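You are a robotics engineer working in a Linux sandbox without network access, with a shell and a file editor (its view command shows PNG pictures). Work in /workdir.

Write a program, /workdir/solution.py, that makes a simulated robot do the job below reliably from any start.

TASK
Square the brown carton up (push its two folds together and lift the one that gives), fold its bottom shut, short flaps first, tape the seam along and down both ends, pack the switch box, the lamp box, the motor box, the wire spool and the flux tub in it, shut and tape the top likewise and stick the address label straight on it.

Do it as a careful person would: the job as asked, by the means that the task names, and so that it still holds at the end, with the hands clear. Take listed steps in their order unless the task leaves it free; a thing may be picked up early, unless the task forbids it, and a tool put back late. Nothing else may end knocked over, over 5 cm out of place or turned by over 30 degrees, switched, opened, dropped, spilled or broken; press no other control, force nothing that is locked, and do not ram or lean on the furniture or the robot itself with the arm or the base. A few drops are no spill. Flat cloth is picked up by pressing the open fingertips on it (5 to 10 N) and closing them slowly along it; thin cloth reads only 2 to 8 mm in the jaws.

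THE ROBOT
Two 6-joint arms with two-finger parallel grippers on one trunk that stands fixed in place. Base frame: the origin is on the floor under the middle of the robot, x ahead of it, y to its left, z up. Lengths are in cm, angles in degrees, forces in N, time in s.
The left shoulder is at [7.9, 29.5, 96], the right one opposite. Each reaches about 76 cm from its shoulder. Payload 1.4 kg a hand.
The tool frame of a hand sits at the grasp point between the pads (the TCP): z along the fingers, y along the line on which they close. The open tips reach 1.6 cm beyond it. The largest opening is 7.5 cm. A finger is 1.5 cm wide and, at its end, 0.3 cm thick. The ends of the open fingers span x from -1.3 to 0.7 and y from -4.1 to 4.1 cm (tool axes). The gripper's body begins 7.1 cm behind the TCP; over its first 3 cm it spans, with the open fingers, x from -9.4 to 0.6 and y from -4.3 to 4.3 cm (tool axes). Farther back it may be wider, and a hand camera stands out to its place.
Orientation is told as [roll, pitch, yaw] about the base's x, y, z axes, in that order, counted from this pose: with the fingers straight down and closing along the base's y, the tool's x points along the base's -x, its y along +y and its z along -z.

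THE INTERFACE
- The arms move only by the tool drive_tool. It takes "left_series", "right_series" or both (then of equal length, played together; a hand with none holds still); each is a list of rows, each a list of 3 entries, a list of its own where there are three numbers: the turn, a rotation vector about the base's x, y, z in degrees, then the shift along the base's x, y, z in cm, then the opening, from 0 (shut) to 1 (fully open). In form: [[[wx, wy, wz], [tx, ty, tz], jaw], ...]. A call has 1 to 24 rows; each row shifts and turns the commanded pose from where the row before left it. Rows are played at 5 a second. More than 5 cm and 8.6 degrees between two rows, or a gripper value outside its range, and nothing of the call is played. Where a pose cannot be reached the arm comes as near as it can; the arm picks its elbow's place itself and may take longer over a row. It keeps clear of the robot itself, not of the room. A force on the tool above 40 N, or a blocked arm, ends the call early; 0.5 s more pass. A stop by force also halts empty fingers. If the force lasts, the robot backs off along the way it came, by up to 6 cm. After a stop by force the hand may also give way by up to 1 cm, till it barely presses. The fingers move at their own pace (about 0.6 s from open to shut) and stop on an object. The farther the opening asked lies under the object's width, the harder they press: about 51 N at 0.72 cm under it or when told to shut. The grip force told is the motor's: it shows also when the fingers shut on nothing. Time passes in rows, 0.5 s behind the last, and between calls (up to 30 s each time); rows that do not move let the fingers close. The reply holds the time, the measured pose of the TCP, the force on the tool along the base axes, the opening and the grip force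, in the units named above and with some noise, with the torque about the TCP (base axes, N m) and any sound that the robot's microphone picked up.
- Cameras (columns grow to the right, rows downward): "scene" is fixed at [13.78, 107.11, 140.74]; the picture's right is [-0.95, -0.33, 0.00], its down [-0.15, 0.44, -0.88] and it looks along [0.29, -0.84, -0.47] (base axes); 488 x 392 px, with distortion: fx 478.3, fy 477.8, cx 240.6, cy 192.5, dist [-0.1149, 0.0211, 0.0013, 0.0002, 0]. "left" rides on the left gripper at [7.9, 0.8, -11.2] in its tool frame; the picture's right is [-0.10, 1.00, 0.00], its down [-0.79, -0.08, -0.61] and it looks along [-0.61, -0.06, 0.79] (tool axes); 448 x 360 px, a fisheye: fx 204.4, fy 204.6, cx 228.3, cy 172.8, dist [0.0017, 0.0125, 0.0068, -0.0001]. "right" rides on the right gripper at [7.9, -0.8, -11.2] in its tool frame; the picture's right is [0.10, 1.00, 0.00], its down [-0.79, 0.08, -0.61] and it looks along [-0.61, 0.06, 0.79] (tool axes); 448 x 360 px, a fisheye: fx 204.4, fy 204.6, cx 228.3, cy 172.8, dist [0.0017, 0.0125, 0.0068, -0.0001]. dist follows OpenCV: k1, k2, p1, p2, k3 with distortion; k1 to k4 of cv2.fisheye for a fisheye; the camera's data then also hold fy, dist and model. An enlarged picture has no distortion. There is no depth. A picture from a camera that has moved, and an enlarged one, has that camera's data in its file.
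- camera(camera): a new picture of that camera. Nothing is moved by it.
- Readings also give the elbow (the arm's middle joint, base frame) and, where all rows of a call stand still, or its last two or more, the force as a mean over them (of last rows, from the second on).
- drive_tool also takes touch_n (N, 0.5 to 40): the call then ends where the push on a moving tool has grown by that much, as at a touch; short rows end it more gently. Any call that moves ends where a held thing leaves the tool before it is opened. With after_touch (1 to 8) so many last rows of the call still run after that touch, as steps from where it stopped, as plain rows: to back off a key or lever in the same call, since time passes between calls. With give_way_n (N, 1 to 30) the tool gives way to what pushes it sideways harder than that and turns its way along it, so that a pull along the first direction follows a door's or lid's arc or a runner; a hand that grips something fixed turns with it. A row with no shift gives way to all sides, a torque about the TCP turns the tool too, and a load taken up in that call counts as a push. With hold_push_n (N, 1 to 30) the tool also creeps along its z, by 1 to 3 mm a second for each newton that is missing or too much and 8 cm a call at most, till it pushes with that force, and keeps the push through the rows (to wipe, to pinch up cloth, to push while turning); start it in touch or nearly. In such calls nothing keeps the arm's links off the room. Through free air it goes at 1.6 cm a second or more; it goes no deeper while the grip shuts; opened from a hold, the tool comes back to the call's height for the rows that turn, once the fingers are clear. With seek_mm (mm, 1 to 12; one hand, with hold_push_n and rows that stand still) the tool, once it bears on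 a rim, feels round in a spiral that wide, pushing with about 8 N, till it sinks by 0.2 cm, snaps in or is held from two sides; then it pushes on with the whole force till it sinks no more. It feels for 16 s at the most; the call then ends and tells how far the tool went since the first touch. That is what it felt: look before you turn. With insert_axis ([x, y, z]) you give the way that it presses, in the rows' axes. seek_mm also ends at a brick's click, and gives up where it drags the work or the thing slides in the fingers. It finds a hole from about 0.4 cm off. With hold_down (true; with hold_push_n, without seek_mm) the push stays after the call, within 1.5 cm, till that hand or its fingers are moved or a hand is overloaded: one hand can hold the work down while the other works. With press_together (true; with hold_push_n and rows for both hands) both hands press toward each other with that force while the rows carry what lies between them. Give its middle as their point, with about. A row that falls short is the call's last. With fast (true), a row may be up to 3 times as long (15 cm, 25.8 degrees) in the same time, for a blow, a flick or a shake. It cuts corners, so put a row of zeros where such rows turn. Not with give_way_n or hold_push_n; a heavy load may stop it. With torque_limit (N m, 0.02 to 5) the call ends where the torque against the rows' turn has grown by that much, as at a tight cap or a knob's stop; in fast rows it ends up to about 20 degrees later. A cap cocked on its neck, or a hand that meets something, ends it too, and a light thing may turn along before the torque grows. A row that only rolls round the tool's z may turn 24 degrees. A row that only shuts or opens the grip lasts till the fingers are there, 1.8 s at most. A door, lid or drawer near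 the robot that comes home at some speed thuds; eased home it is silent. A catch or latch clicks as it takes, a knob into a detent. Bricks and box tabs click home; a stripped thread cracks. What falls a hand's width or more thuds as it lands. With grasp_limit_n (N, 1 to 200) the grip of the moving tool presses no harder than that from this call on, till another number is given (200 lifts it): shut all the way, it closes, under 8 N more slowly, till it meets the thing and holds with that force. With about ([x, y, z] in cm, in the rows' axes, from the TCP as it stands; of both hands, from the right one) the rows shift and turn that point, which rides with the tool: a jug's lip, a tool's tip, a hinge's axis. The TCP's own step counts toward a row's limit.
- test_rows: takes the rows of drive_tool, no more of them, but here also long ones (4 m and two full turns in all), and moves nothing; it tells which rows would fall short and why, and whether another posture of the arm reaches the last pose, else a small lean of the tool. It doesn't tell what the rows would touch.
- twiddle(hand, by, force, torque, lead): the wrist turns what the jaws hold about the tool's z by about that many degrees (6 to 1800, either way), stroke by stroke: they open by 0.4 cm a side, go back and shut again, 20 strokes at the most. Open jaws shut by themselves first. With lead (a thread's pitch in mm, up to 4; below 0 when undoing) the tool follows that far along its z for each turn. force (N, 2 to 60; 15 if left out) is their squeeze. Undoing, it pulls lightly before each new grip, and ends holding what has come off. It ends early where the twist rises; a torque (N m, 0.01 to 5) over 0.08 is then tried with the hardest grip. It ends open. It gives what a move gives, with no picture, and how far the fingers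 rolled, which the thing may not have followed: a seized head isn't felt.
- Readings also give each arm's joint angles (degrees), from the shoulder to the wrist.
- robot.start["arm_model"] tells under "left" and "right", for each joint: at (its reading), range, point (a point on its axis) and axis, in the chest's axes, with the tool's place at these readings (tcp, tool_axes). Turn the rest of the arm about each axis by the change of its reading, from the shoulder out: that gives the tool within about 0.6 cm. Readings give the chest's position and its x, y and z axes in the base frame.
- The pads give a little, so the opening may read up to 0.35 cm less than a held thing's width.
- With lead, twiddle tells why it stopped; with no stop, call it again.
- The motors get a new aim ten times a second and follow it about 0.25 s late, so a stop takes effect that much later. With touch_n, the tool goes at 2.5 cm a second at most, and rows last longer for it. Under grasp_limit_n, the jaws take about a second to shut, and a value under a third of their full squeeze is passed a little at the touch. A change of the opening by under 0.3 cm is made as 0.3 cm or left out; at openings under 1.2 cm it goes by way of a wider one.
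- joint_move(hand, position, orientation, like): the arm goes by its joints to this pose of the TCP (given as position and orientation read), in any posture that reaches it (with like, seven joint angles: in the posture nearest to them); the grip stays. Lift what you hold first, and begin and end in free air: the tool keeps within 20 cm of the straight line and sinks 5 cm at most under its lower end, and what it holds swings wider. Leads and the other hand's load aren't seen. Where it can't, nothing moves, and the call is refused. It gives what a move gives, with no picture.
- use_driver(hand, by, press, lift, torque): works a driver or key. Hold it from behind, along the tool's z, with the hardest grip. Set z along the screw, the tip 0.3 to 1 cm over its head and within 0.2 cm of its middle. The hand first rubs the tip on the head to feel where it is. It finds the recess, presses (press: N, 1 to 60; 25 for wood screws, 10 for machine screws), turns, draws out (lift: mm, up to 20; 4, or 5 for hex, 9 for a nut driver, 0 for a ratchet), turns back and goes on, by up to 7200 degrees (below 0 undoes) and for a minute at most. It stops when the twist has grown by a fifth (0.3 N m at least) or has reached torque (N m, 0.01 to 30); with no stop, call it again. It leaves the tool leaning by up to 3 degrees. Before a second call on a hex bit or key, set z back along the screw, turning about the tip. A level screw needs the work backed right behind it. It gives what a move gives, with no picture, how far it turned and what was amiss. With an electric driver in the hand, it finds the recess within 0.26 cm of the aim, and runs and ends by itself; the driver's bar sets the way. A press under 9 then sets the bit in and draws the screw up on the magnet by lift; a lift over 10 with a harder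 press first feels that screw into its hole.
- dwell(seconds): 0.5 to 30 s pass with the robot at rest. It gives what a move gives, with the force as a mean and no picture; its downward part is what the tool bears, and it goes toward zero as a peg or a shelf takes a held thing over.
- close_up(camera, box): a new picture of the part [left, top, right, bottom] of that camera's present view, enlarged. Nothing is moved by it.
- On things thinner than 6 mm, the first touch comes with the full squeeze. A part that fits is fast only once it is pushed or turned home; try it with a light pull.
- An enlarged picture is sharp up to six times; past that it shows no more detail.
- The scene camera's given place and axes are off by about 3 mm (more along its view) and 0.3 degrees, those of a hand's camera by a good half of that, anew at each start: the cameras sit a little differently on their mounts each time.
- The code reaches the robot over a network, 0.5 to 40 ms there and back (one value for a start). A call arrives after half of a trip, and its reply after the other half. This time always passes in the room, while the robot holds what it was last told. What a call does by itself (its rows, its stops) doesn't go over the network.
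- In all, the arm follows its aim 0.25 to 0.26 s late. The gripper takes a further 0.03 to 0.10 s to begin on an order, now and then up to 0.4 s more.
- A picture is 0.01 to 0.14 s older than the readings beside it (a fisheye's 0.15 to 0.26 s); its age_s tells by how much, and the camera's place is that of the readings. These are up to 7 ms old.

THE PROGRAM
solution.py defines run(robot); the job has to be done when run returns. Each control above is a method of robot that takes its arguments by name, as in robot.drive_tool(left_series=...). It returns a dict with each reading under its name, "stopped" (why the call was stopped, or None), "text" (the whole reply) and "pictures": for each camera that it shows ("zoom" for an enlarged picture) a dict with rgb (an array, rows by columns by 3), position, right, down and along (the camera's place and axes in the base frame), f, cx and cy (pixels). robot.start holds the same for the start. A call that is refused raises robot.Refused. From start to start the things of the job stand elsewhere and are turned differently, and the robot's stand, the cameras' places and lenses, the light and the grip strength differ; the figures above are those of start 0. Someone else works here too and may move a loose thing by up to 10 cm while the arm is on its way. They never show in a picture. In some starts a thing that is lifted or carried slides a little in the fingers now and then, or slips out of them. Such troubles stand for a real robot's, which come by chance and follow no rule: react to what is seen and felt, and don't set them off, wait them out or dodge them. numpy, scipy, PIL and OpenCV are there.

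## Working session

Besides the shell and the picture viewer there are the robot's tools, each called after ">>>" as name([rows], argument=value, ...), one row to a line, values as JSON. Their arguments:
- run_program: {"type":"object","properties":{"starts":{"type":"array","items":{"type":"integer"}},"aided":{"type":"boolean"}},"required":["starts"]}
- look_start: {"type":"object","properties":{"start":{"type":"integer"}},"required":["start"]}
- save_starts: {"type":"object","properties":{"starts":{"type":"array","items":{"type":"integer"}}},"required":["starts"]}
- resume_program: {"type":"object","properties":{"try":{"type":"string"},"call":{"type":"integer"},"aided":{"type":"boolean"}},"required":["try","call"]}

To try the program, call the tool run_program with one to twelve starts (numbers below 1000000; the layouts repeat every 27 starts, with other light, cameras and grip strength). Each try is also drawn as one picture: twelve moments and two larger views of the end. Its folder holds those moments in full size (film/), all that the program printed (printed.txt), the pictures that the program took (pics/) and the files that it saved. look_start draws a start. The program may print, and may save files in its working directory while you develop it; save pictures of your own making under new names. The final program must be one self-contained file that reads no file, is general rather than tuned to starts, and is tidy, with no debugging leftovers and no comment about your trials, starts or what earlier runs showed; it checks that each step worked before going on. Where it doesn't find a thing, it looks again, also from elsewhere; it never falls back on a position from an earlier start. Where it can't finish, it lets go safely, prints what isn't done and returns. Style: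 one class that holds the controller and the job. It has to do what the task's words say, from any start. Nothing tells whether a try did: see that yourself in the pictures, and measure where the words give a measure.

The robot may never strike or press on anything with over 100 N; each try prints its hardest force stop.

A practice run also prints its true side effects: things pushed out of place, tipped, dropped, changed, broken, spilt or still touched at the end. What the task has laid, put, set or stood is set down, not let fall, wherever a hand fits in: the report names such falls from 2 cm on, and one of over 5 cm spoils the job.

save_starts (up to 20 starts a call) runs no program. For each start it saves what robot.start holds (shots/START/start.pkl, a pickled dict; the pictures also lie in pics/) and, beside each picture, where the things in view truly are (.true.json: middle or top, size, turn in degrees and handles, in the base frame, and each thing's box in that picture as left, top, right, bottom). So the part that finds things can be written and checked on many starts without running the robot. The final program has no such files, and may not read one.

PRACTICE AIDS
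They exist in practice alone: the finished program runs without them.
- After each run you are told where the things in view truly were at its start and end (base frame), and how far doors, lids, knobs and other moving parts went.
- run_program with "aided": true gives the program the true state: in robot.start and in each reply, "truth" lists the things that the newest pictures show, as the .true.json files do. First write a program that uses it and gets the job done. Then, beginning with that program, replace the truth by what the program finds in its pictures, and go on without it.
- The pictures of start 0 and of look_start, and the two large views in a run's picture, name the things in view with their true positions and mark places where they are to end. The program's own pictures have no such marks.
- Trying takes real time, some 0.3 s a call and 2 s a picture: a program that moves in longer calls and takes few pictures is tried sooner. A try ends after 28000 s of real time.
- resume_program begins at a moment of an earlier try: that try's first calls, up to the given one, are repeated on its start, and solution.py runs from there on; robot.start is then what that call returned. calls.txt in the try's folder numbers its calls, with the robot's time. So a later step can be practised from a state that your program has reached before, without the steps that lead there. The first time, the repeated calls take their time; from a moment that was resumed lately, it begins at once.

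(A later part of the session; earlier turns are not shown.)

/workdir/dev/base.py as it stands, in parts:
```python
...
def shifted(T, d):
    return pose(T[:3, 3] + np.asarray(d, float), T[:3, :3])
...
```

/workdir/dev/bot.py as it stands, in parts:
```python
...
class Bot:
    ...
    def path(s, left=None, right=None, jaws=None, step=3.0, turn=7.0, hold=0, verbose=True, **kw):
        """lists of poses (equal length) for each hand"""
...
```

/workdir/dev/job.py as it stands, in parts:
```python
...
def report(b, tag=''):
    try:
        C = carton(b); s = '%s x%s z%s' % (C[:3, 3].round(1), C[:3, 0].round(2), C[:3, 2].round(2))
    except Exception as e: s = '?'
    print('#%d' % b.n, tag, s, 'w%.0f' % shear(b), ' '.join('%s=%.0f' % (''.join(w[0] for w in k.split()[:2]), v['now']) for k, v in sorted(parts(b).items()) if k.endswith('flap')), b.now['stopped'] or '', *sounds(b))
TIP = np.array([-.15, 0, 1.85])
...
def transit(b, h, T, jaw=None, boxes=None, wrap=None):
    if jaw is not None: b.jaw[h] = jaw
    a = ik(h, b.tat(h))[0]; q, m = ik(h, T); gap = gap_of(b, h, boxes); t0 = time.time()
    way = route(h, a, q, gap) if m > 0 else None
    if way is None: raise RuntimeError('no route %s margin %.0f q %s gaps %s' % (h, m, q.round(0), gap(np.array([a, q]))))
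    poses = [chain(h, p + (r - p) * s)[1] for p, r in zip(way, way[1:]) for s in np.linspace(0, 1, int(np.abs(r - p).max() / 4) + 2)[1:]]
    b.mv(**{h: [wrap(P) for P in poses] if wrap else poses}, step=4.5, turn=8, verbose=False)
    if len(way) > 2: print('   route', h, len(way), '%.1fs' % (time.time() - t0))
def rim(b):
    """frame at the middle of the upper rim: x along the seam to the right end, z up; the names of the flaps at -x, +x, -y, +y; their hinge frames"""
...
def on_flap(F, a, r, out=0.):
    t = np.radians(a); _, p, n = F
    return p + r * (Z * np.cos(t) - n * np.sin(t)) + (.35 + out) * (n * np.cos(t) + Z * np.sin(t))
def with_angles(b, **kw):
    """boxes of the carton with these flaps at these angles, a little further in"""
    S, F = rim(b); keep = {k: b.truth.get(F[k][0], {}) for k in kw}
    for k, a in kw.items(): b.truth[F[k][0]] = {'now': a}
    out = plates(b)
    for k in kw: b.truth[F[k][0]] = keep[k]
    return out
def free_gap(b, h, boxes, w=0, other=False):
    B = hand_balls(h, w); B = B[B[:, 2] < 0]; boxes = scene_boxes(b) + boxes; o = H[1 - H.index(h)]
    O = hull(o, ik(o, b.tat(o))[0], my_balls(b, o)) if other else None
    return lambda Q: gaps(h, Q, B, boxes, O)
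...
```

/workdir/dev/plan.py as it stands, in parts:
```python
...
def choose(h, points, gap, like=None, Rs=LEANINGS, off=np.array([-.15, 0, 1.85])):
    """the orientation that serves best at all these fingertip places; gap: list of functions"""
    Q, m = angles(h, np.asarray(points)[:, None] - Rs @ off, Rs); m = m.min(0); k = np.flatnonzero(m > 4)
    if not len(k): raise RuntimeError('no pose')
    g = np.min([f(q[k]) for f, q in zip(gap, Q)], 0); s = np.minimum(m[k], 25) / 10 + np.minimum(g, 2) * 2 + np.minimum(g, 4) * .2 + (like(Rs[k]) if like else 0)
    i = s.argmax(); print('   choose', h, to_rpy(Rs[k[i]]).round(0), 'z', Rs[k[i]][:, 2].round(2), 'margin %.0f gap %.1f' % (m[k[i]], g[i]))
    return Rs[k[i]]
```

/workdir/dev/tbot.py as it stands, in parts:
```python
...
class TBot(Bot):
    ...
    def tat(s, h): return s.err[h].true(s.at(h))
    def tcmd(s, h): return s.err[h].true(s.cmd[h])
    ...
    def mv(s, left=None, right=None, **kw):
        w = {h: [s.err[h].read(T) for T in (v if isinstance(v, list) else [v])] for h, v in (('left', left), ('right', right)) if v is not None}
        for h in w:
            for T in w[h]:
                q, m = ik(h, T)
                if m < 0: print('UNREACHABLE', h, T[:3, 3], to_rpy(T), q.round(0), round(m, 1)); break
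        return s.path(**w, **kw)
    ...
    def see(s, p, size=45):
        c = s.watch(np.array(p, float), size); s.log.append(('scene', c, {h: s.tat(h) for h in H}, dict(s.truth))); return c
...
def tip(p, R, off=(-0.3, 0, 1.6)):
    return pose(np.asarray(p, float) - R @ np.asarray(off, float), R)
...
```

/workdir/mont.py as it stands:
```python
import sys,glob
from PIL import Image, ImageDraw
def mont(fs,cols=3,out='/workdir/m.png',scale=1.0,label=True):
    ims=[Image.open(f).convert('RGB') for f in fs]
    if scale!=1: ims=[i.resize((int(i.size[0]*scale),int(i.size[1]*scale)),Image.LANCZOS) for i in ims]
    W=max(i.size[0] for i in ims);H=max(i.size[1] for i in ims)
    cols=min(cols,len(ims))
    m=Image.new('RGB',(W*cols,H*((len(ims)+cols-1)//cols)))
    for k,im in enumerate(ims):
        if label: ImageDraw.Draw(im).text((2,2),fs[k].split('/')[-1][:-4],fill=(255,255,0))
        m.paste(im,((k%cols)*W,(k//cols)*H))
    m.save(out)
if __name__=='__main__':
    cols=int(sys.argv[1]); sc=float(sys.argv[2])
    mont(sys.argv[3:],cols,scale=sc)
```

```bash
cd /workdir; cat dev/plan.py dev/job.py; cat solution.py
```

```text
from base import *
def spin(k, deg):
    """stack of rotations about the base axis k"""
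    a = np.radians(np.asarray(deg, float)); R = np.zeros(a.shape + (3, 3)); i, j = (k + 1) % 3, (k + 2) % 3
    R[..., k, k] = 1; R[..., i, i] = R[..., j, j] = np.cos(a); R[..., j, i] = np.sin(a); R[..., i, j] = -np.sin(a)
    return R
def links(h, Q):
    sg = SIDE[h]; Q = np.asarray(Q, float); Rb = spin(2, -sg * Q[..., 0])
    P0 = np.array([6, 30 * sg, 96.0]) + 2 * Rb[..., 0]
    P1 = P0 + L1 * (Rb @ spin(1, Q[..., 1]))[..., 2]
    P2 = P1 + L2 * (Rb @ spin(1, Q[..., 1] + Q[..., 2] - BEND))[..., 2]
    Rd = Rb @ spin(1, Q[..., 1] + Q[..., 2] + Q[..., 3]); P3 = P2 + L3 * Rd[..., 2]
    R = Rd @ spin(0, -sg * (Q[..., 4] - 90)) @ spin(2, -sg * Q[..., 5])
    return P0, P1, P2, P3, Rd, R
def hand_balls(h, w):
    B = []
    for s in (-1, 1):
        for x, z, r in ((.2, 1.55, .3), (-.5, 1.55, .3), (.2, .6, .35), (-1.4, .6, .35), (.2, -.6, .45), (-1.2, -.6, .45), (-2.5, -.6, .45), (0, -2, .65), (-1.8, -2, .65), (-3.4, -2, .65),
                        (-.3, -3.6, .95), (-2.7, -3.6, .95), (-4.7, -3.6, .95), (-.5, -5.3, 1.2), (-3.3, -5.3, 1.2), (-6, -5.3, 1.2), (-9, -6.2, 1.2)):
            B.append((x, s * (w / 2 + r * .8), z, r))
    B += [(x, y, -7.5, 1.35) for x in (-8.3, -5.7, -3.1, -.6) for y in (-3.15, 0, 3.15)] + [(-4.4, 0, z, 3) for z in (-10.5, -13.5, -16.6)]
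    return np.array(B + [(8.6, .8 * SIDE[h], -12, 1.8)] + [(x, .5 * SIDE[h], -12, .8) for x in (.5, 2.3, 4.1, 5.9)])
def hull(h, Q, balls):
    """centres (..., n, 3) and radii of the balls that cover the arm and the hand"""
    P0, P1, P2, P3, Rd, R = links(h, Q)
    hand = P3[..., None, :] + (balls[:, :3] - WRIST) @ np.swapaxes(R, -1, -2)
    arm = [P3 - 4.6 * Rd[..., 0], (P2 + P3) / 2] + [P2 + (P1 - P2) * s for s in np.linspace(0, 1, 7)] + [P1 + (P0 - P1) * s for s in np.linspace(.2, 1, 5)]
    return np.concatenate([hand, np.stack(arm, -2)], -2), np.r_[balls[:, 3], 3.6, 3.3, 3.6, [3.3] * 5, 4.8, [3.6] * 4, 4.5]
def box_gap(P, T, half):
    d = np.abs(app(inv(T), P)) - half
    return np.linalg.norm(np.maximum(d, 0), axis=-1) + np.minimum(d.max(-1), 0)
FIXED = [(pose([1, 0, 83]), np.array([13.5, 48, 3])), (pose([-7, 0, 120]), np.array([3, 3, 40])), (pose([70, 0, 70]), np.array([50, 100, 4]))]
def gaps(h, Q, balls, boxes, other=None):
    P, r = hull(h, Q, balls); n = len(balls)
    g = np.min([(box_gap(P, T, half) - r).min(-1) for T, half in boxes], 0)
    g = np.minimum(g, (np.linalg.norm(P[..., :n, None, :] - P[..., None, -5:, :], axis=-1) - r[:n, None] - r[-5:]).min((-1, -2)) + 1)
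    if other is not None:
        big = r > .6; O, ro = other; O = O[ro > .6]; ro = ro[ro > .6]
        g = np.minimum(g, (np.linalg.norm(P[..., big, None, :] - O, axis=-1) - r[big, None] - ro).min((-1, -2)) - 1)
    return g
def route(h, a, b, gap, want=2.5, seed=0):
    """joint path from a to b that keeps clear, or None"""
    rng = np.random.default_rng(seed); ga, gb = gap(np.array([a, b])); weight = np.array([1, 1, .8, .45, .4, .25])
    def line(p, q): return p + (q - p) * np.linspace(0, 1, int(np.abs((q - p) * weight).max() / 1.5) + 2)[:, None]
    def clear(p, q):
        Q = line(p, q); far = lambda e: np.linalg.norm((Q - e) * weight, axis=1)
        need = np.minimum(want, np.minimum(ga - .35 + .12 * far(a), gb - .35 + .12 * far(b)))
        return (gap(Q[::4]) >= need[::4]).all() and (gap(Q) >= need).all()
    if clear(a, b): return [a, b]
    trees = [[(a, None)], [(b, None)]]
    for n in range(500):
        mine, theirs = trees[n % 2], trees[1 - n % 2]; s = rng.random()
        q = np.clip(a + (b - a) * s + [0, -8, 0, 0, 0, 0] + rng.normal(size=6) * [10, 14, 16, 16, 14, 14] * (1 + n / 200), LIM[:, 0] + 5, LIM[:, 1] - 5)
        near = lambda tree: sorted(tree, key=lambda k: np.linalg.norm((k[0] - q) * weight))
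        k = near(mine)[0]; d = np.linalg.norm((q - k[0]) * weight); q = k[0] + (q - k[0]) * min(1, rng.uniform(6, 25) / d)
        if not clear(k[0], q): continue
        mine.append((q, k))
        for m in near(theirs)[:2]:
            if clear(q, m[0]):
                def back(k): return [] if k is None else back(k[1]) + [k[0]]
                way = back(mine[-1]) + back(m)[::-1]; way = way[::-1] if n % 2 else way; i = 0
                while i < len(way) - 2:
                    j = next(j for j in range(len(way) - 1, i, -1) if j == i + 1 or clear(way[i], way[j])); way = way[:i + 1] + way[j:]; i += 1
                return way
    return None
def angles(h, p, R):
    """joint angles for stacks of tool places, and the margin to the nearest limit"""
    sg = SIDE[h]; W = p + R @ WRIST - [6, 30 * sg, 96.0]; az = np.degrees(np.arctan2(W[..., 1], W[..., 0])); M = spin(2, -az) @ R
    pitch = np.arctan2(M[..., 0, 2], M[..., 2, 2]); pitch = np.where(pitch < -1, pitch + 2 * np.pi, pitch)
    r = np.hypot(W[..., 0], W[..., 1]) - 2 - L3 * np.sin(pitch); z = W[..., 2] - L3 * np.cos(pitch); D = np.hypot(r, z)
    e = np.arccos(np.clip((D * D - L1 * L1 - L2 * L2) / (2 * L1 * L2), -1, 1)); a = np.arctan2(r, z) - np.arctan2(L2 * np.sin(e), L1 + L2 * np.cos(e))
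    Q = np.stack([-sg * az, np.degrees(a), np.degrees(e) + BEND, np.degrees(pitch - a - e) - BEND, 90 + sg * np.degrees(np.arcsin(np.clip(M[..., 1, 2], -1, 1))), -sg * np.degrees(np.arctan2(M[..., 1, 0], M[..., 1, 1]))], -1)
    return Q, np.minimum(np.minimum(Q - LIM[:, 0], LIM[:, 1] - Q).min(-1), 4 * (L1 + L2 - D))
def leanings(most=60, step=10):
    t = np.arange(-most, most + 1, step); a, b, c = [v.ravel() for v in np.meshgrid(t, t, np.arange(-180, 180, 15))]; k = np.hypot(a, b) <= most
    return Rot.from_rotvec(np.radians(np.c_[a, b, 0 * a][k])).as_matrix() @ spin(2, c[k]) @ R0
LEANINGS = leanings()
def choose(h, points, gap, like=None, Rs=LEANINGS, off=np.array([-.15, 0, 1.85])):
    """the orientation that serves best at all these fingertip places; gap: list of functions"""
    Q, m = angles(h, np.asarray(points)[:, None] - Rs @ off, Rs); m = m.min(0); k = np.flatnonzero(m > 4)
    if not len(k): raise RuntimeError('no pose')
    g = np.min([f(q[k]) for f, q in zip(gap, Q)], 0); s = np.minimum(m[k], 25) / 10 + np.minimum(g, 2) * 2 + np.minimum(g, 4) * .2 + (like(Rs[k]) if like else 0)
    i = s.argmax(); print('   choose', h, to_rpy(Rs[k[i]]).round(0), 'z', Rs[k[i]][:, 2].round(2), 'margin %.0f gap %.1f' % (m[k[i]], g[i]))
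    return Rs[k[i]]
from tbot import *
def parts(b): return {t['name'].replace('brown carton','').strip(): t for t in b.now.get('truth', []) if t['name'].startswith('brown carton')}
def shear(b):
    w = [180 - v['now'] if 'back' in k else v['now'] for k, v in parts(b).items() if k.endswith('wall')]
    return w[0] if w else 90.0
def carton(b):
    """true pose of the wall box: x to the right wall, y to the front wall, z to the top"""
    t = parts(b); th = np.radians(shear(b)); A = []; B = []; s = np.array([np.cos(th), -np.sin(th), 0]) * 7.5
    mid = {'front': -s + Y * .17, 'back': s - Y * .17, 'left': -X * 10.67, 'right': X * 10.67}
    for k, v in t.items():
        w = k.split()
        if k == '': A.append(mid['front']); B.append(v['centre'])
        elif k.endswith('wall'):
            A.append(mid[w[0]]); B.append(v['centre'])
        elif k.endswith('flap'):
            A.append(mid[w[0]] + Z * (5.6 if w[0] in ('front', 'back') else 5.2) * (1 if w[1] == 'top' else -1)); B.append(v['pivot'])
    A = np.array(A); B = np.array(B); R = Rot.align_vectors(B - B.mean(0), A - A.mean(0))[0].as_matrix()
    T = pose(B.mean(0) - R @ A.mean(0), R); e = np.abs(app(T, A) - B).max()
    if e > .3 or len(A) < 4: print('carton fit', len(A), e)
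    return T
def report(b, tag=''):
    try:
        C = carton(b); s = '%s x%s z%s' % (C[:3, 3].round(1), C[:3, 0].round(2), C[:3, 2].round(2))
    except Exception as e: s = '?'
    print('#%d' % b.n, tag, s, 'w%.0f' % shear(b), ' '.join('%s=%.0f' % (''.join(w[0] for w in k.split()[:2]), v['now']) for k, v in sorted(parts(b).items()) if k.endswith('flap')), b.now['stopped'] or '', *sounds(b))
TIP = np.array([-.15, 0, 1.85])
def side_pose(h, p, al, phi, yaw):
    sg = SIDE[h]; a = np.radians(al); z = np.array([0, -sg * np.sin(a), -np.cos(a)]); x = np.array([0, -sg * np.cos(a), np.sin(a)])
    return tip(p, rot(Z, yaw) @ rot(Y, phi) @ np.column_stack([x, np.cross(z, x), z]), (.3, 0, 1.85))
def tumble(b, goal, F=6, up=1.0):
    C = carton(b); ax = C[:3, 0] * np.sign(C[1, 0]); yaw = np.degrees(np.arctan2(ax[1], ax[0])) - 90; c = C[:3, 3]
    def low(R): return max(np.abs(R[2, 1]) * 7.85 + np.abs(R[2, 2]) * e for e in [5.95 if (closed and R[2, 2] > 0) else 13.1])
    closed = all(v['now'] > 70 for k, v in parts(b).items() if 'bottom' in k)
    def hands(s, gap, f, lift=0):
        yw = yaw * (1 - s); R = rot(Z, yw) @ rot(Y, 90 * s) @ rot(Z, -yaw); Rc = R @ C[:3, :3]
        p = np.r_[c[:2] * (1 - s) + np.array(goal) * s, 74 + low(Rc) + lift] + R @ Z * up; a = R @ ax
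        L = side_pose('left', p + a * (10.85 + gap), 48, -62 + 90 * s, yw)
        Rr = tip(p - a * (10.85 + gap), rot(Z, yw) @ rot(Y, -50 + 55 * s) @ rpy(40, 0, 0), TIP)
        return loaded('left', L, -a * f, p + a * 10.85), loaded('right', Rr, a * f, p - a * 10.85)
    def go(*ks, **kw):
        w = [hands(*k) for k in ks]; b.mv(left=[a for a, _ in w], right=[a for _, a in w], verbose=False, **kw)
    L, R = hands(0, 3, 0); b.sw(left=shifted(L, [0, 3, 8]), right=shifted(R, [0, -3, 8]), jaws={'left': .85, 'right': 0}, verbose=False)
    go((0, 2.5, 0)); report(b, 'beside')
    go((0, 0, 0), (0, 0, F), step=1, hold=1); report(b, 'squeezed'); b.show()
    go(*[(s, 0, F, 1.2) for s in np.linspace(0, .5, 7)], step=1.5, turn=4); report(b, 'half'); b.see(c, 55)
    go(*[(s, 0, F, 1.2) for s in np.linspace(.5, 1, 7)[1:]], step=1.5, turn=4); report(b, 'turned')
    go((1, 0, F, -.5), step=.7, hold=1); report(b, 'down'); b.show()
    go((1, 0, 0, -.3), (1, 3, 0), step=1); report(b, 'free')
    L, R = hands(1, 5, 0); b.mv(left=shifted(L, [-3, 0, 6]), right=shifted(R, [-3, 0, 6]), verbose=False)
def pivot(b, at, way, F=7, roll=58, loud=True):
    """squeeze the short walls at (forward, up) from the middle; way: list of (dx, z, pitch)"""
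    C = carton(b); ax = C[:3, 0] * np.sign(C[1, 0]); yaw = np.degrees(np.arctan2(ax[1], ax[0])) - 90; c = C[:3, 3]; f = rot(Z, yaw) @ X
    p0 = c + f * at[0] + Z * at[1]
    def hands(p, pitch, gap, F):
        out = []
        for h in H:
            sg = SIDE[h]; q = p + ax * sg * (10.85 + gap)
            out.append(loaded(h, tip(q, rot(Z, yaw) @ rot(Y, pitch) @ rpy(-sg * roll, 0, 0), TIP), -sg * ax * F + Z * .5 * (F > 0), q))
        return out
    def go(*ks, **kw):
        w = [hands(*k) for k in ks]; b.mv(left=[a for a, _ in w], right=[a for _, a in w], verbose=False, **kw)
    def tell(tag):
        report(b, tag)
        if loud: print('      tips', *[app(inv(carton(b)), app(b.tat(h), TIP)).round(1) for h in H])
    pt = way[0][2]; L, R = hands(p0, pt, 3, 0); b.sw(left=shifted(L, [0, 0, 8]), right=shifted(R, [0, 0, 8]), jaws={'left': 0, 'right': 0}, verbose=False)
    go((p0, pt, 2.5, 0)); go((p0, pt, 0, 0), (p0, pt, 0, F), step=1); tell('squeezed')
    for dx, z, pt in way:
        p = np.r_[(p0 + f * dx)[:2], 74 + z]; go((p, pt, 0, F), step=1.2, turn=4); tell('%.0f %.1f' % (dx, z))
    go((p, pt, 0, 0), (p, pt, 3, 0), step=1); tell('free')
    go((p + Z * 5 - f * 3, pt - 10, 7, 0))
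def stand(b, goal, yaw1=45, length=13.1):
    """pinch the upper long flap of the lying carton and stand it up"""
    C = carton(b); ax = C[:3, 0] * np.sign(C[1, 0]); yaw = np.degrees(np.arctan2(ax[1], ax[0])) - 90; c = C[:3, 3]
    K = pose([c[0], c[1], 74 + 7.85], rot(Z, yaw)); R = tool(rot(Z, -28) @ X, Z); P = np.array([-11, -1, 7.67])
    g = lambda dn, back=0: pose(P - rot(Y, dn) @ X * back, rot(Y, dn) @ R)
    transit(b, 'right', pose([34, -24, 96], rpy(0, -20, 0))); transit(b, 'left', K @ g(22, 6), jaw=.7)
    b.mv(left=K @ g(22), step=1.5, verbose=False); report(b, 'at flap'); b.show(hands=['left']); b.grip('left', 0); report(b, 'pinched')
    def at(s, lift):
        Rr = rot(Z, yaw + (yaw1 - yaw) * s) @ rot(Y, 90 * s); z = 74 + 7.85 * np.cos(np.radians(90 * s)) + length * np.sin(np.radians(90 * s)) + lift
        return pose(np.r_[c[:2] + (np.array(goal) - c[:2]) * s, z], Rr) @ g(22 * (1 - s))
    for a in (0, .33, .66):
        b.mv(left=[at(s, 3 * s) for s in np.linspace(a, a + .34, 5)[1:]], verbose=False); report(b, 'lift %.1f' % a)
    b.see([goal[0], goal[1], 88], 55)
    b.mv(left=at(1, 0), step=.7, hold=1); report(b, 'down'); b.grip('left', .7, verbose=False); report(b, 'open')
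    T = b.tcmd('left'); b.mv(left=shifted(T, -T[:3, 2] * 6), verbose=False); report(b, 'off')
from plan import *
def plates(b):
    """boxes of the carton's walls and flaps, from the truth"""
    C = carton(b); t = parts(b); th = np.radians(shear(b)); s = np.array([np.cos(th), -np.sin(th), 0]); out = []
    for name, mid, along, hl in (('front', -s * 7.67, X, 10.85), ('back', s * 7.67, -X, 10.85), ('left', -X * 10.67, -s, 7.85), ('right', X * 10.67, s, 7.85)):
        n = np.cross(Z, along); W = C @ pose(mid, np.column_stack([along, n, Z])); out.append((W, np.array([hl, .18, 5.6])))
        for end, e in (('top', 1), ('bottom', -1)):
            k = '%s %s flap' % (name, end); a = b.truth.get('brown carton ' + k, {}).get('now', 0)
            out.append((W @ pose(Z * e * (5.6 if hl > 10 else 5.2), rot(X, e * a)) @ pose(Z * e * 3.75), np.array([hl - .6, .18, 3.75])))
    return out
def scene_boxes(b):
    out = list(FIXED)
    for n, up in (('order tray', 4.3), ('blue tape gun', 5.9), ('label feeder', 7.6)):
        if n in b.truth and not (n == 'blue tape gun' and getattr(b, 'gun', None) is not None):
            t = b.truth[n]; out.append((pose([t['centre'][0], t['centre'][1], 74], rot(Z, t['yaw'])), np.array([t['size'][0] / 2, t['size'][1] / 2, up])))
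    return out
GUN_BALLS = np.array([(x, -1.85, 0, 1.8) for x in (-14, -11, -8, -5, -2)] + [(3.6 + 2.4 * np.cos(a), .95 + 2.4 * np.sin(a), z, 3) for a in np.arange(6) * 1.047 for z in (0,)] + [(x, y, z, 1.4) for x, y in ((14.1, -5), (12.5, -3.3), (10, -3.5)) for z in (-1.6, 1.4)])
def my_balls(b, h):
    B = hand_balls(h, b.jaw[h] * 7.5)
    if h == 'right' and getattr(b, 'gun', None) is not None: B = np.vstack([B, np.c_[app(inv(b.gun), GUN_BALLS[:, :3]), GUN_BALLS[:, 3]]])
    return B
def gap_of(b, h, boxes=None):
    o = H[1 - H.index(h)]; other = hull(o, ik(o, b.tat(o))[0], my_balls(b, o)); boxes = scene_boxes(b) + (plates(b) if boxes is None else boxes); B = my_balls(b, h)
    return lambda Q: gaps(h, Q, B, boxes, other)
def transit(b, h, T, jaw=None, boxes=None, wrap=None):
    if jaw is not None: b.jaw[h] = jaw
    a = ik(h, b.tat(h))[0]; q, m = ik(h, T); gap = gap_of(b, h, boxes); t0 = time.time()
    way = route(h, a, q, gap) if m > 0 else None
    if way is None: raise RuntimeError('no route %s margin %.0f q %s gaps %s' % (h, m, q.round(0), gap(np.array([a, q]))))
    poses = [chain(h, p + (r - p) * s)[1] for p, r in zip(way, way[1:]) for s in np.linspace(0, 1, int(np.abs(r - p).max() / 4) + 2)[1:]]
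    b.mv(**{h: [wrap(P) for P in poses] if wrap else poses}, step=4.5, turn=8, verbose=False)
    if len(way) > 2: print('   route', h, len(way), '%.1fs' % (time.time() - t0))
def rim(b):
    """frame at the middle of the upper rim: x along the seam to the right end, z up; the names of the flaps at -x, +x, -y, +y; their hinge frames"""
    C = carton(b); e = np.sign(C[2, 2]); x = C[:3, 0] * np.sign(C[0, 0] - C[1, 0]); x = unit(x * [1, 1, 0]); S = pose(C[:3, 3] + Z * 5.6, np.column_stack([x, np.cross(Z, x), Z]))
    th = np.radians(shear(b)); s = np.array([np.cos(th), -np.sin(th), 0]); F = {}
    for name, mid, along in (('front', -s * 7.67, X), ('back', s * 7.67, -X), ('left', -X * 10.67, -s), ('right', X * 10.67, s)):
        p = app(C, mid) + Z * (5.6 if name in ('front', 'back') else 5.2); n = C[:3, :3] @ np.cross(Z, along); n = unit(n * np.sign(n @ (p - C[:3, 3])) * [1, 1, 0]); l = app(inv(S), p)
        key = ('L' if l[0] < 0 else 'R') if name in ('left', 'right') else ('N' if l[1] < 0 else 'F')
        F[key] = ('brown carton %s %s flap' % (name, 'top' if e > 0 else 'bottom'), p - n * .17, n)
    return S, F
def on_flap(F, a, r, out=0.):
    t = np.radians(a); _, p, n = F
    return p + r * (Z * np.cos(t) - n * np.sin(t)) + (.35 + out) * (n * np.cos(t) + Z * np.sin(t))
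def with_angles(b, **kw):
    """boxes of the carton with these flaps at these angles, a little further in"""
    S, F = rim(b); keep = {k: b.truth.get(F[k][0], {}) for k in kw}
    for k, a in kw.items(): b.truth[F[k][0]] = {'now': a}
    out = plates(b)
    for k in kw: b.truth[F[k][0]] = keep[k]
    return out
def free_gap(b, h, boxes, w=0, other=False):
    B = hand_balls(h, w); B = B[B[:, 2] < 0]; boxes = scene_boxes(b) + boxes; o = H[1 - H.index(h)]
    O = hull(o, ik(o, b.tat(o))[0], my_balls(b, o)) if other else None
    return lambda Q: gaps(h, Q, B, boxes, O)
def fold_pair(b, keys, upto, r=6.0, steps=(20, 40, 60)):
    S, F = rim(b); R = {}
    for h, k in zip(H, keys):
        an = [0, upto / 2, upto]; n = F[k][2]
        R[h] = choose(h, [on_flap(F[k], a, r, 2 * (a == 0)) for a in an], [free_gap(b, h, with_angles(b, **{j: a + 12 for j in keys})) for a in an], like=lambda Rs: -3 * np.abs(Rs[:, :, 2] @ n + .45))
    for h, k in zip(H, keys): transit(b, h, tip(on_flap(F[k], 0, r, 2.5), R[h], TIP), jaw=0)
    def go(an):
        b.mv(**{h: [tip(on_flap(F[k], a, r, .3), R[h], TIP) for a in an] for h, k in zip(H, keys)}, step=1, verbose=False)
    a0 = 0
    for a in list(steps) + [upto]:
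        go(np.linspace(a0, a, 3)); a0 = a; report(b, 'fold %d' % a); print('      ', *[b.F(h) for h in H], *[(app(b.tat(h), TIP) - on_flap(F[k], a, r, .3)).round(1) for h, k in zip(H, keys)])
    b.see(S[:3, 3], 45)
    go(np.linspace(upto, 20, 8)); report(b, 'back')
    b.mv(**{h: shifted(b.tcmd(h), F[k][2] * 4 + Z * 2) for h, k in zip(H, keys)}, verbose=False); report(b, 'off')
import sys; sys.path.insert(0,'/workdir/dev')
from job import *
def run(robot):
    b=TBot(robot,1); b.see([42,4,86],70); report(b)
    fold_pair(b,'LR',90); b.see([42,4,90],45)
```

```bash
cd /workdir; ls runs/037_start1 runs/037_start1/*; cat runs/037_start1/printed.txt; cat runs/036_start1/printed.txt | tail -30; cat runs/027_start1/solution.py
```

```text
runs/037_start1/calls.txt
runs/037_start1/film.png
runs/037_start1/printed.txt
runs/037_start1/solution.py

runs/037_start1:
calls.txt
film
film.png
pics
printed.txt
solution.py

runs/037_start1/film:
00_51s.png
01_57s.png
02_63s.png
03_63s.png
04_73s.png
05_79s.png
06_85s.png
07_90s.png
08_98s.png
09_98s.png
10_104s.png
11_106s.png

runs/037_start1/pics:
076_scene.json
076_scene.png
077_zoom.json
077_zoom.png
086_zoom.json
086_zoom.png
089_zoom.json
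089_zoom.png
#2  [43.3  4.8 87.1] x[ 0.71 -0.71 -0.  ] z[ 0.  0. -1.] w72 bb=-3 bt=0 fb=0 lb=0 lt=0 rb=0 
   choose left [-13. -19. -28.] z [ 0.17 -0.34 -0.92] margin 25 gap 2.6
   choose right [-18. -32.  65.] z [ 0.49  0.33 -0.81] margin 23 gap 1.7
   route left 3 4.5s
#5 fold 20 [42.4  4.  87.1] x[ 0.8 -0.6 -0. ] z[ 0.  0. -1.] w70 bb=-3 fb=0 lb=6 lt=0 rb=7 rt=0 
       [-4.2  2.5 -1.3] [4.3 0.4 1.8] [-0.5  0.6  0.3] [ 0.7 -0.7  0.5]
#6 fold 40 [41.7  3.2 87.1] x[ 0.89 -0.45  0.  ] z[ 0.  0. -1.] w60 bb=-3 fb=-3 lb=10 lt=0 rb=11 rt=0 
       [-0.8  1.9  4.6] [ 0.2 -4.1 -0.9] [-0.9  0.9  0.8] [ 1.5 -1.2  1.2]
#7 fold 60 [41.5  2.8 87.1] x[ 0.95 -0.32  0.  ] z[-0. -0. -1.] w51 bb=-6 fb=-7 lb=13 lt=0 rb=13 rt=0 
       [-3.8  4.   5.5] [ 3.2 -1.2  5.2] [-0.9  1.   1.5] [ 2.4 -1.3  2.6]
   SHORT ['right hand out of reach, approached as far as the arm can: row 2 (row 2: the arm would meet the other arm; short by 0.5 cm and 0.0 degrees)']
#8 fold 90 [41.3  2.2 87.1] x[ 0.97 -0.24  0.  ] z[-0. -0. -1.] w47 bb=-10 fb=-2 lb=5 lt=0 rb=13 rt=0 
       [-2.5  2.3  2.4] [ 3.3 -1.9  3. ] [-1.2  1.5  3.7] [ 3.  -2.2  5.5]
#10 back [41.6  2.2 87.3] x[ 0.98 -0.21  0.02] z[ 0.01 -0.02 -1.  ] w50 bb=-10 fb=-1 lb=4 lt=0 rb=4 rt=0 stopped in row 2 (left hand): the arm was blocked (arm near the other arm); the commanded pose is now the measured one
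#11 off [41.3  2.1 87.1] x[ 0.95 -0.31 -0.  ] z[-0. -0. -1.] w66 bb=-5 fb=-1 lb=1 lt=0 rb=2 rt=0 
#2  [44.5 12.6 81.9] x[ 0.01 -1.   -0.  ] z[1.   0.01 0.  ] w85 bb=0 bt=0 lb=0 lt=0 rb=0 rt=0 
#5 t66  l [44.  15.4 76.9] [-40. -10.  -0.] e [-0.1  0.2 -0. ] [0. 0. 0.] F [ 2.7  1.2 -1.8] w 0.0 
#6 pushed [44.8  1.9 81.6] x[ 0.04 -1.   -0.  ] z[ 1.    0.04 -0.  ] w74 bb=0 fb=0 ft=0 lb=0 lt=0 rb=0 
   route left 5 11.0s
#10 at flap [44.8  2.  81.6] x[ 0.04 -1.   -0.  ] z[1.   0.04 0.  ] w74 bb=0 bt=0 fb=0 lb=0 rb=0 
#10 t79  l [33.7  0.6 89.5] [  70.  -10. -114.] e [-0.1  0.1  0. ] [ 0. -0. -0.] F [-0.9  0.9  1.3] w 5.21 
#11 t81  l [34.   0.1 90.5] [  73.  -10. -115.] e [ 0.2 -0.5  1. ] [-1. -2. -1.] F [0.7 0.1 1. ] w 0.28 
#11 pinched [44.8  2.4 81.5] x[ 0.04 -1.   -0.01] z[ 1.    0.04 -0.04] w66 bb=-16 bt=0 fb=0 lb=0 rb=0 
#12 lift 0.0 [42.5  2.8 87.6] x[ 0.3  -0.96 -0.01] z[ 0.76  0.24 -0.6 ] w70 bb=-6 bt=0 fb=0 lb=0 rb=0 
#13 lift 0.3 [42.9  3.4 90.5] x[ 0.52 -0.86 -0.02] z[ 0.41  0.26 -0.88] w74 bb=-6 bt=0 fb=0 lb=0 rb=0 
#14 lift 0.7 [43.6  5.1 88.2] x[ 0.71 -0.71 -0.01] z[ 0.08  0.1  -0.99] w74 bb=-6 bt=0 fb=0 lb=0 rb=0 
#16 t87  l [49.   9.  98.8] [  1. -29. -46.] e [-0.1  0.2  0.7] [ 0. -1.  0.] F [ 1.9 -0.2  3.3] w 0.24 
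#16 down [43.2  4.6 87.2] x[ 0.7  -0.71  0.01] z[ 0. -0. -1.] w74 bb=1 bt=-0 fb=0 lb=0 rb=0 
#17 open [43.1  4.6 87.1] x[ 0.71 -0.71 -0.  ] z[ 0.  0. -1.] w74 bb=-3 bt=-0 fb=0 lb=0 rb=0 
#18 off [43.1  4.6 87.1] x[ 0.71 -0.71 -0.  ] z[ 0.  0. -1.] w74 bb=-3 bt=-0 fb=0 lb=0 rb=0 
#19  [43.1  4.6 87.1] x[ 0.71 -0.71 -0.  ] z[ 0.  0. -1.] w74 bb=-3 bt=-0 fb=0 lb=0 rb=0 
import sys; sys.path.insert(0,'/workdir/dev')
from tbot import *
def ang(b):
    t={t['name']:t for t in b.now['truth']}; w=[180-v['now'] if 'back' in k else v['now'] for k,v in t.items() if 'wall' in k]
    return '%.1f/%s'%(w[0] if w else -1,t.get('brown carton',{}).get('tilt'))
def run(robot):
    b=TBot(robot,1); b.see([42,8,76],50)
    gL,wL,gR,wR=26,0,22,1.5
    p,yaw=b.T('brown carton'); K=pose([p[0],p[1],74],rot(Z,yaw)); k=lambda *a: app(K,a)
    RL=rpy(-gL,0,yaw+90); RR=rpy(gR,0,yaw+90); oL=(-.15,-wL/2-.15,1.85); oR=(-.15,wR/2+.15,1.85)
    b.mv(left=tip(k(-11.8,0,4),RL,oL),right=tip(k(26.8,0,4),RR,oR),jaws={'left':wL/7.5,'right':wR/7.5},verbose=False)
    b.mv(left=[tip(k(-11.8,0,-.7),RL,oL),tip(k(-9.8,0,-.7),RL,oL)],right=[tip(k(26.8,0,-.5),RR,oR),tip(k(24.6,0,-.5),RR,oR)],step=.5,hold=1,verbose=False)
    PL=app(b.tat('left'),oL); PR=app(b.tat('right'),oR); e=K[:3,0]
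    def push(F,th):
        t=np.radians(th); sh=e*np.clip((th-30)/60,0,1)*6; A=PL+sh; C=PR+sh-e*15*(1-np.cos(t))+Z*15*np.sin(t); u=unit(A+Z*.3-C)
        RL=rpy(-gL-np.clip(th-60,0,60)*.55,0,yaw+90); RR=rpy(gR+min(th,90)*.3,-min(th,90)*.15,yaw+90)
        b.mv(left=loaded('left',tip(A,RL,oL),-u*F*[1,1,0]-Z*(3+.1*F),A),right=loaded('right',tip(C,RR,oR),u*F-Z*2*(th==0),C),step=.8,hold=0,verbose=False)
        print(F,th,ang(b),(app(b.tat('left'),oL)-A).round(1),(app(b.tat('right'),oR)-C).round(1),b.F('left'),b.F('right'),b.now['stopped'] or '')
    for F,th in ((8,0),(20,0),(20,6),(20,10),(18,15),(15,22),(12,30),(9,45),(7,60),(6,75),(5,90),(4,105),(5,118)): push(F,th)
    b.rel('left',[0,14,0],verbose=False); b.rel('left',[0,5,12],verbose=False); print(ang(b))
    def over(th,F=5):
        t=np.radians(th); C=PR+e*6-e*15*(1-np.cos(t))+Z*15*np.sin(t); RR=rpy(49-(th-118)*.3,-14,yaw+90)
        b.mv(right=loaded('right',tip(C,RR,oR),-Z*F,C),step=1.2,verbose=False); print(th,ang(b),(app(b.tat('right'),oR)-C).round(1),b.F('right'),b.now['stopped'] or '')
    for th in (128,138,148): over(th)
    b.see([42,8,76],50)
    for th in (135,120,105,95): over(th,0)
    b.rel('right',[0,-8,3],verbose=False); print(ang(b))
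    for i in range(1): b.take(robot.dwell(seconds=5)); walls(b)
    b.cam('right'); b.see([42,8,76],50)
```

View /workdir/start0/pics/000_scene.png

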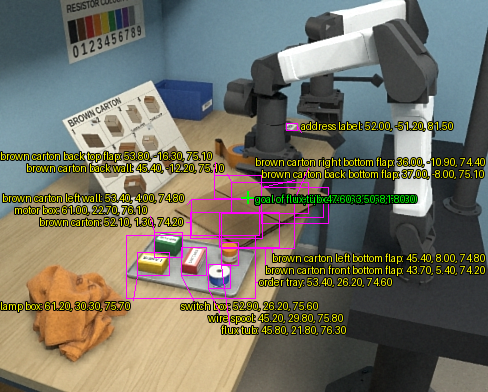

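View /workdir/runs/037_start1/film.png

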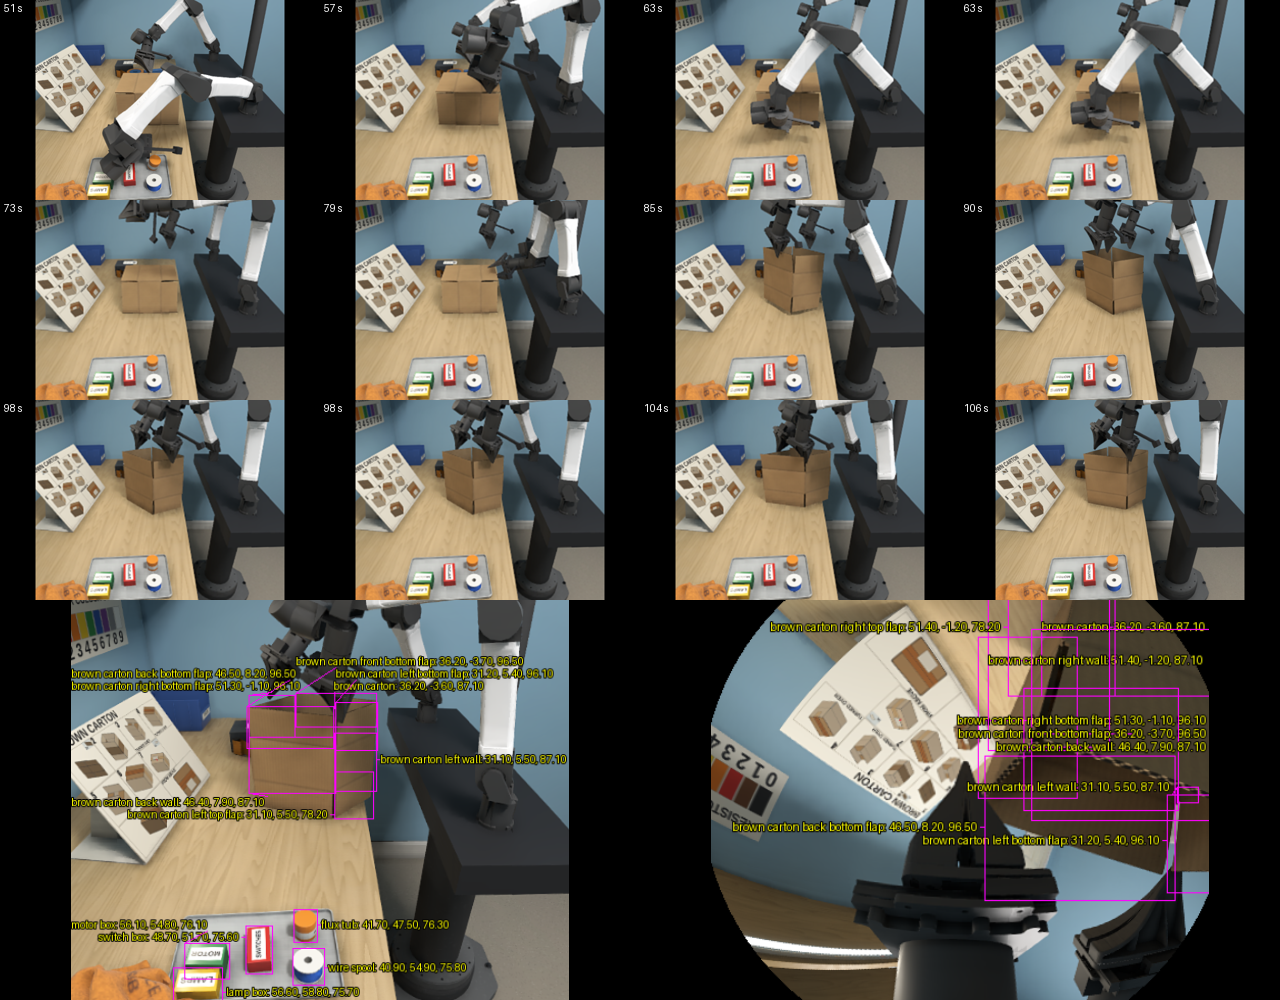

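```bash
cd /workdir; tail -12 runs/036_start1/calls.txt | cut -c1-200; cat runs/036_start1/solution.py
```

```text
45 73.2 s drive_tool
46 77.6 s drive_tool
47 79.1 s drive_tool
48 80.8 s drive_tool
49 82.6 s drive_tool
50 84.0 s drive_tool
51 85.3 s drive_tool
52 85.3 s close_up
53 87.1 s drive_tool
54 89.1 s drive_tool
55 90.0 s drive_tool
56 90.1 s close_up
import sys; sys.path.insert(0,'/workdir/dev')
from job import *
def run(robot):
    b=TBot(robot,1); b.see([42,8,80],60); report(b)
    transit(b,'right',pose([34,-28,96],rpy(0,-20,0)))
    R=rpy(-40,-10,0); transit(b,'left',tip([44.5,27,75.5],R,TIP),jaw=0); b.mv(left=tip([44.5,14,75.5],R,TIP),step=1.5); b.rel('left',[0,4,2],verbose=False); report(b,'pushed')
    stand(b,(43,4)); b.see([42,4,86],55); report(b)
```

```bash
cd /workdir; cat >> dev/job.py <<'EOF'
def fold_one(b, h, k, steps, r=6.0, rs=None, lean=-.3):
    S, F = rim(b); n = F[k][2]; upto = steps[-1]; an = [0, upto / 2, upto]
    R = choose(h, [on_flap(F[k], a, r, 2 * (a == 0)) for a in an], [free_gap(b, h, with_angles(b, **{k: a + 12}), other=True) for a in an], like=lambda Rs: -2 * np.abs(Rs[:, :, 2] @ n - lean))
    transit(b, h, tip(on_flap(F[k], 0, r, 2.5), R, TIP), jaw=0)
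    def go(an):
        b.mv(**{h: [tip(on_flap(F[k], a, r, 0), R, TIP) for a in an]}, step=1, verbose=False)
    a0 = 0
    for a in steps:
        go(np.linspace(a0, a, 3)); a0 = a; report(b, 'fold %d' % a); print('      ', b.F(h), (app(b.tat(h), TIP) - on_flap(F[k], a, r, 0)).round(1))
    b.see(S[:3, 3], 45)
    go(np.linspace(upto, 60, 5)); report(b, 'back')
    b.mv(**{h: shifted(b.tcmd(h), -R[:, 2] * 4 + Z * 4)}, verbose=False); report(b, 'off'); b.see(S[:3, 3], 45); report(b, 'off')
EOF
cat > solution.py <<'EOF'
import sys; sys.path.insert(0,'/workdir/dev')
from job import *
def run(robot):
    b=TBot(robot,1); b.see([42,4,86],70); report(b)
    fold_one(b,'right','L',(15,30,45,60,80,100,120))
    fold_one(b,'right','R',(15,30,60,90,120))
EOF
```

```text
(no output)
```

>>> resume_program(try="036_start1", call=53, aided=true)

```text
start 1: the program ran to its end; ended at 124 s after 25 calls; force stops 0; side effects: parcel goods was pushed out of place; parcel gun was pushed out of place; parcel back bottom is still touched; picture: runs/038_start1/film.png
truly, at the start (base frame, cm): brown carton middle [52.3, 15.6, 74.2], turned -91.0 degrees; switch box middle [48.6, 40.3, 75.6], turned -82.0 degrees; brown carton inside top [47.3, 15.6, 81.8], turned -91.0 degrees; lamp box middle [56.7, 44.7, 75.7], turned 7.0 degrees; motor box middle [56.8, 37.1, 76.1], turned 2.0 degrees; wire spool middle [40.8, 43.7, 75.8], turned 95.0 degrees; flux tub middle [41.6, 35.7, 76.3], turned -85.0 degrees; address label middle [60.3, -36.1, 81.5], turned -87.0 degrees; brown carton back bottom flap middle [42.8, 0.7, 75.1], turned to 0.0 degrees (shut 90.0, open 0.0); brown carton front bottom flap middle [42.9, 15.7, 74.2], turned to 0.0 degrees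 (shut 90.0, open 0.0); brown carton left bottom flap middle [43.3, 18.7, 74.8], turned to 0.0 degrees (shut 90.0, open 0.0); brown carton back wall middle [52.1, 0.6, 75.1], turned to 178.0 degrees (shut 90.0, open 0.0); brown carton left wall middle [52.3, 18.6, 74.8], turned to 2.0 degrees (shut 90.0, open 0.0); order tray middle [49.1, 40.3, 74.6], turned -85.0 degrees; blue tape gun middle [51.7, -18.1, 76.9], turned 11.0 degrees; brown carton back top flap middle [61.5, 0.5, 75.1], turned to 0.0 degrees (shut 90.0, open 0.0)
truly, at the end (base frame, cm): brown carton middle [35.3, 3.6, 87.1], turned -44.0 degrees; switch box middle [48.7, 51.7, 75.6], turned -81.0 degrees; lamp box middle [56.6, 58.8, 75.7], turned 5.0 degrees; motor box middle [56.1, 54.8, 76.1], turned 3.0 degrees; wire spool middle [40.9, 54.9, 75.8], turned 96.0 degrees; flux tub middle [41.7, 47.5, 76.3], turned -73.0 degrees; address label middle [60.3, -36.1, 81.5], turned -87.0 degrees; brown carton back bottom flap middle [49.9, 8.1, 96.5], turned to 0.1 degrees (shut 90.0, open 0.0); brown carton right bottom flap middle [50.1, -1.6, 96.1], turned to 1.5 degrees (shut 90.0, open 0.0); brown carton back wall middle [49.9, 8.1, 87.1], turned to 119.2 degrees (shut 90.0, open 0.0); brown carton left bottom flap middle [35.2, 12.8, 96.1], turned to 8.9 degrees (shut 90.0, open 0.0); brown carton front bottom flap middle [35.2, 3.5, 96.5], turned to -2.1 degrees (shut 90.0, open 0.0); brown carton right wall middle [50.2, -1.7, 87.1], turned to 60.8 degrees (shut 90.0, open 0.0); brown carton left wall middle [35.1, 13.4, 87.1], turned to 60.8 degrees (shut 90.0, open 0.0); brown carton back top flap middle [49.9, 8.1, 77.8], turned to 0.2 degrees (shut 90.0, open 0.0); brown carton right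 top flap middle [50.2, -1.7, 78.2], turned to 0.0 degrees (shut 90.0, open 0.0)
truly, parts that move: brown carton back bottom flap turns from 90 (shut) to 0 (open) degrees: 0 at the start, -16.2 to 1.3 on the way, 0.1 at the end; brown carton front bottom flap turns from 90 (shut) to 0 (open) degrees: 0 at the start, -2.1 to 4.4 on the way, -2.1 at the end; brown carton left bottom flap turns from 90 (shut) to 0 (open) degrees: 0 at the start, 0 to 21.9 on the way, 8.9 at the end; brown carton back wall turns from 90 (shut) to 0 (open) degrees: 178 at the start, 83.2 to 178 on the way, 119.2 at the end; brown carton left wall turns from 90 (shut) to 0 (open) degrees: 2 at the start, 2 to 96.8 on the way, 60.8 at the end; brown carton back top flap turns from 90 (shut) to 0 (open) degrees: 0 at the start, -0.4 to 0.8 on the way, 0.2 at the end; brown carton right wall turns from 90 (shut) to 0 (open) degrees: 84.8 at the start, 60.8 to 96.8 on the way, 60.8 at the end; brown carton right bottom flap turns from 90 (shut) to 0 (open) degrees: 0 at the start, 0 to 5.5 on the way, 1.5 at the end
w72 bb=1 bt=0 fb=0 lb=0 rb=0 rt=0 
   choose right [ 39. -36. -43.] z [ 0.76  0.15 -0.63] margin 35 gap -1.2
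   route right 4 11.6s
#4 fold 15 [43.6  4.2 87.1] x[ 0.71 -0.71 -0.  ] z[ 0.  0. -1.] w77 bb=1 bt=-0 fb=0 lb=6 lt=0 rb=0 
       [-1.3  2.5  0.4] [-0.3  1.  -0. ]
#5 fold 30 [44.   3.5 87.1] x[ 0.71 -0.7  -0.  ] z[ 0.  0. -1.] w82 bb=1 bt=-0 fb=0 lb=8 lt=0 rb=0 
       [2.3 7.9 2.7] [-0.3  1.4  0.5]
#6 fold 45 [44.2  3.2 87.1] x[ 0.71 -0.7  -0.  ] z[ 0.  0. -1.] w85 bb=1 bt=-0 fb=0 lb=12 lt=0 rb=0 
       [0.5 4.9 3.8] [-0.2  1.8  1.3]
#7 fold 60 [44.4  3.  87.1] x[ 0.71 -0.71 -0.  ] z[ 0.  0. -1.] w88 bb=1 bt=-0 fb=0 lb=15 lt=0 rb=0 
       [-1.1  3.3  3.5] [-0.1  2.3  2.3]
#8 fold 80 [45.1  2.3 87.1] x[ 0.71 -0.7  -0.  ] z[ 0.  0. -1.] w94 bb=1 bt=-0 fb=0 lb=19 lt=0 rb=0 
       [-1.1  1.9  3.7] [-0.   2.3  2.4]
#9 fold 100 [45.1  2.3 87.1] x[ 0.71 -0.7  -0.  ] z[ 0.  0. -1.] w94 bb=1 bt=-0 fb=0 lb=21 lt=0 rb=0 
       [-2.8  1.5  5.9] [0.2 2.8 4. ]
#10 fold 120 [45.2  2.5 87.1] x[ 0.71 -0.7   0.  ] z[ 0.  0. -1.] w94 bb=1 bt=0 fb=4 lb=22 lt=0 rb=0 
       [-4.  -1.3  9.5] [1.1 2.9 5.9]
#12 back [45.3  2.  87.1] x[ 0.72 -0.7   0.  ] z[ 0.  0. -1.] w96 bb=1 bt=-0 fb=-0 lb=16 lt=0 rb=0 
#13 off [45.4  2.  87.1] x[ 0.72 -0.69 -0.  ] z[ 0.  0. -1.] w97 bb=1 bt=-0 fb=-0 lb=9 lt=0 rb=0 
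#14 off [45.4  2.  87.1] x[ 0.72 -0.69 -0.  ] z[ 0.  0. -1.] w97 bb=1 bt=-0 fb=-0 lb=9 lt=0 rb=0 
   choose right [  8. -35.  42.] z [ 0.33  0.49 -0.81] margin 7 gap 0.4
   route right 4 12.6s
#17 fold 15 [44.3  3.  87.1] x[ 0.72 -0.7   0.  ] z[ 0.  0. -1.] w86 bb=1 bt=-0 fb=-0 lb=9 rb=3 rt=0 
       [-3.  -2.  -3.7] [ 0.2 -0.3 -0.8]
#18 fold 30 [44.   3.2 87.1] x[ 0.71 -0.7   0.  ] z[ 0.  0. -1.] w83 bb=1 bt=-0 fb=-0 lb=9 rb=3 rt=0 
       [9.5 2.4 3. ] [ 0.8 -0.5  0.1]
#19 fold 60 [43.1  4.7 87.1] x[ 0.71 -0.7   0.  ] z[ 0.  0. -1.] w70 bb=1 bt=-0 fb=-1 lb=9 rb=5 rt=0 
       [8.8 1.7 3.7] [ 1.2 -0.6  0.5]
#20 fold 90 [42.9  5.1 87.1] x[ 0.71 -0.7   0.  ] z[ 0.  0. -1.] w67 bb=0 bt=0 fb=-1 lb=9 rb=6 rt=0 
       [ 2.4 -1.6  4.7] [ 2.  -0.9  1.5]
#21 fold 120 [42.8  5.7 87.1] x[ 0.71 -0.7   0.  ] z[ 0.  0. -1.] w63 bb=0 bt=1 fb=-2 lb=9 rb=5 rt=0 
       [ 2.1 -2.2  3.9] [ 1.9 -0.5  2. ]
#23 back [42.6  5.9 87.1] x[ 0.71 -0.7   0.  ] z[ 0. -0. -1.] w61 bb=0 bt=0 fb=-2 lb=9 rb=2 rt=0 
#24 off [42.6  5.9 87.1] x[ 0.71 -0.7   0.  ] z[ 0. -0. -1.] w61 bb=0 bt=0 fb=-2 lb=9 rb=2 rt=0 
#25 off [42.6  5.9 87.1] x[ 0.71 -0.7  -0.  ] z[ 0.  0. -1.] w61 bb=0 bt=0 fb=-2 lb=9 rb=2
```

```bash
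cd /workdir; ls runs/038_start1/pics; python3 mont.py 2 1.4 $(ls runs/038_start1/pics/*zoom.png | tail -4)
```

```text
074_scene.json
074_scene.png
075_zoom.json
075_zoom.png
086_zoom.json
086_zoom.png
090_zoom.json
090_zoom.png
100_zoom.json
100_zoom.png
103_zoom.json
103_zoom.png
```

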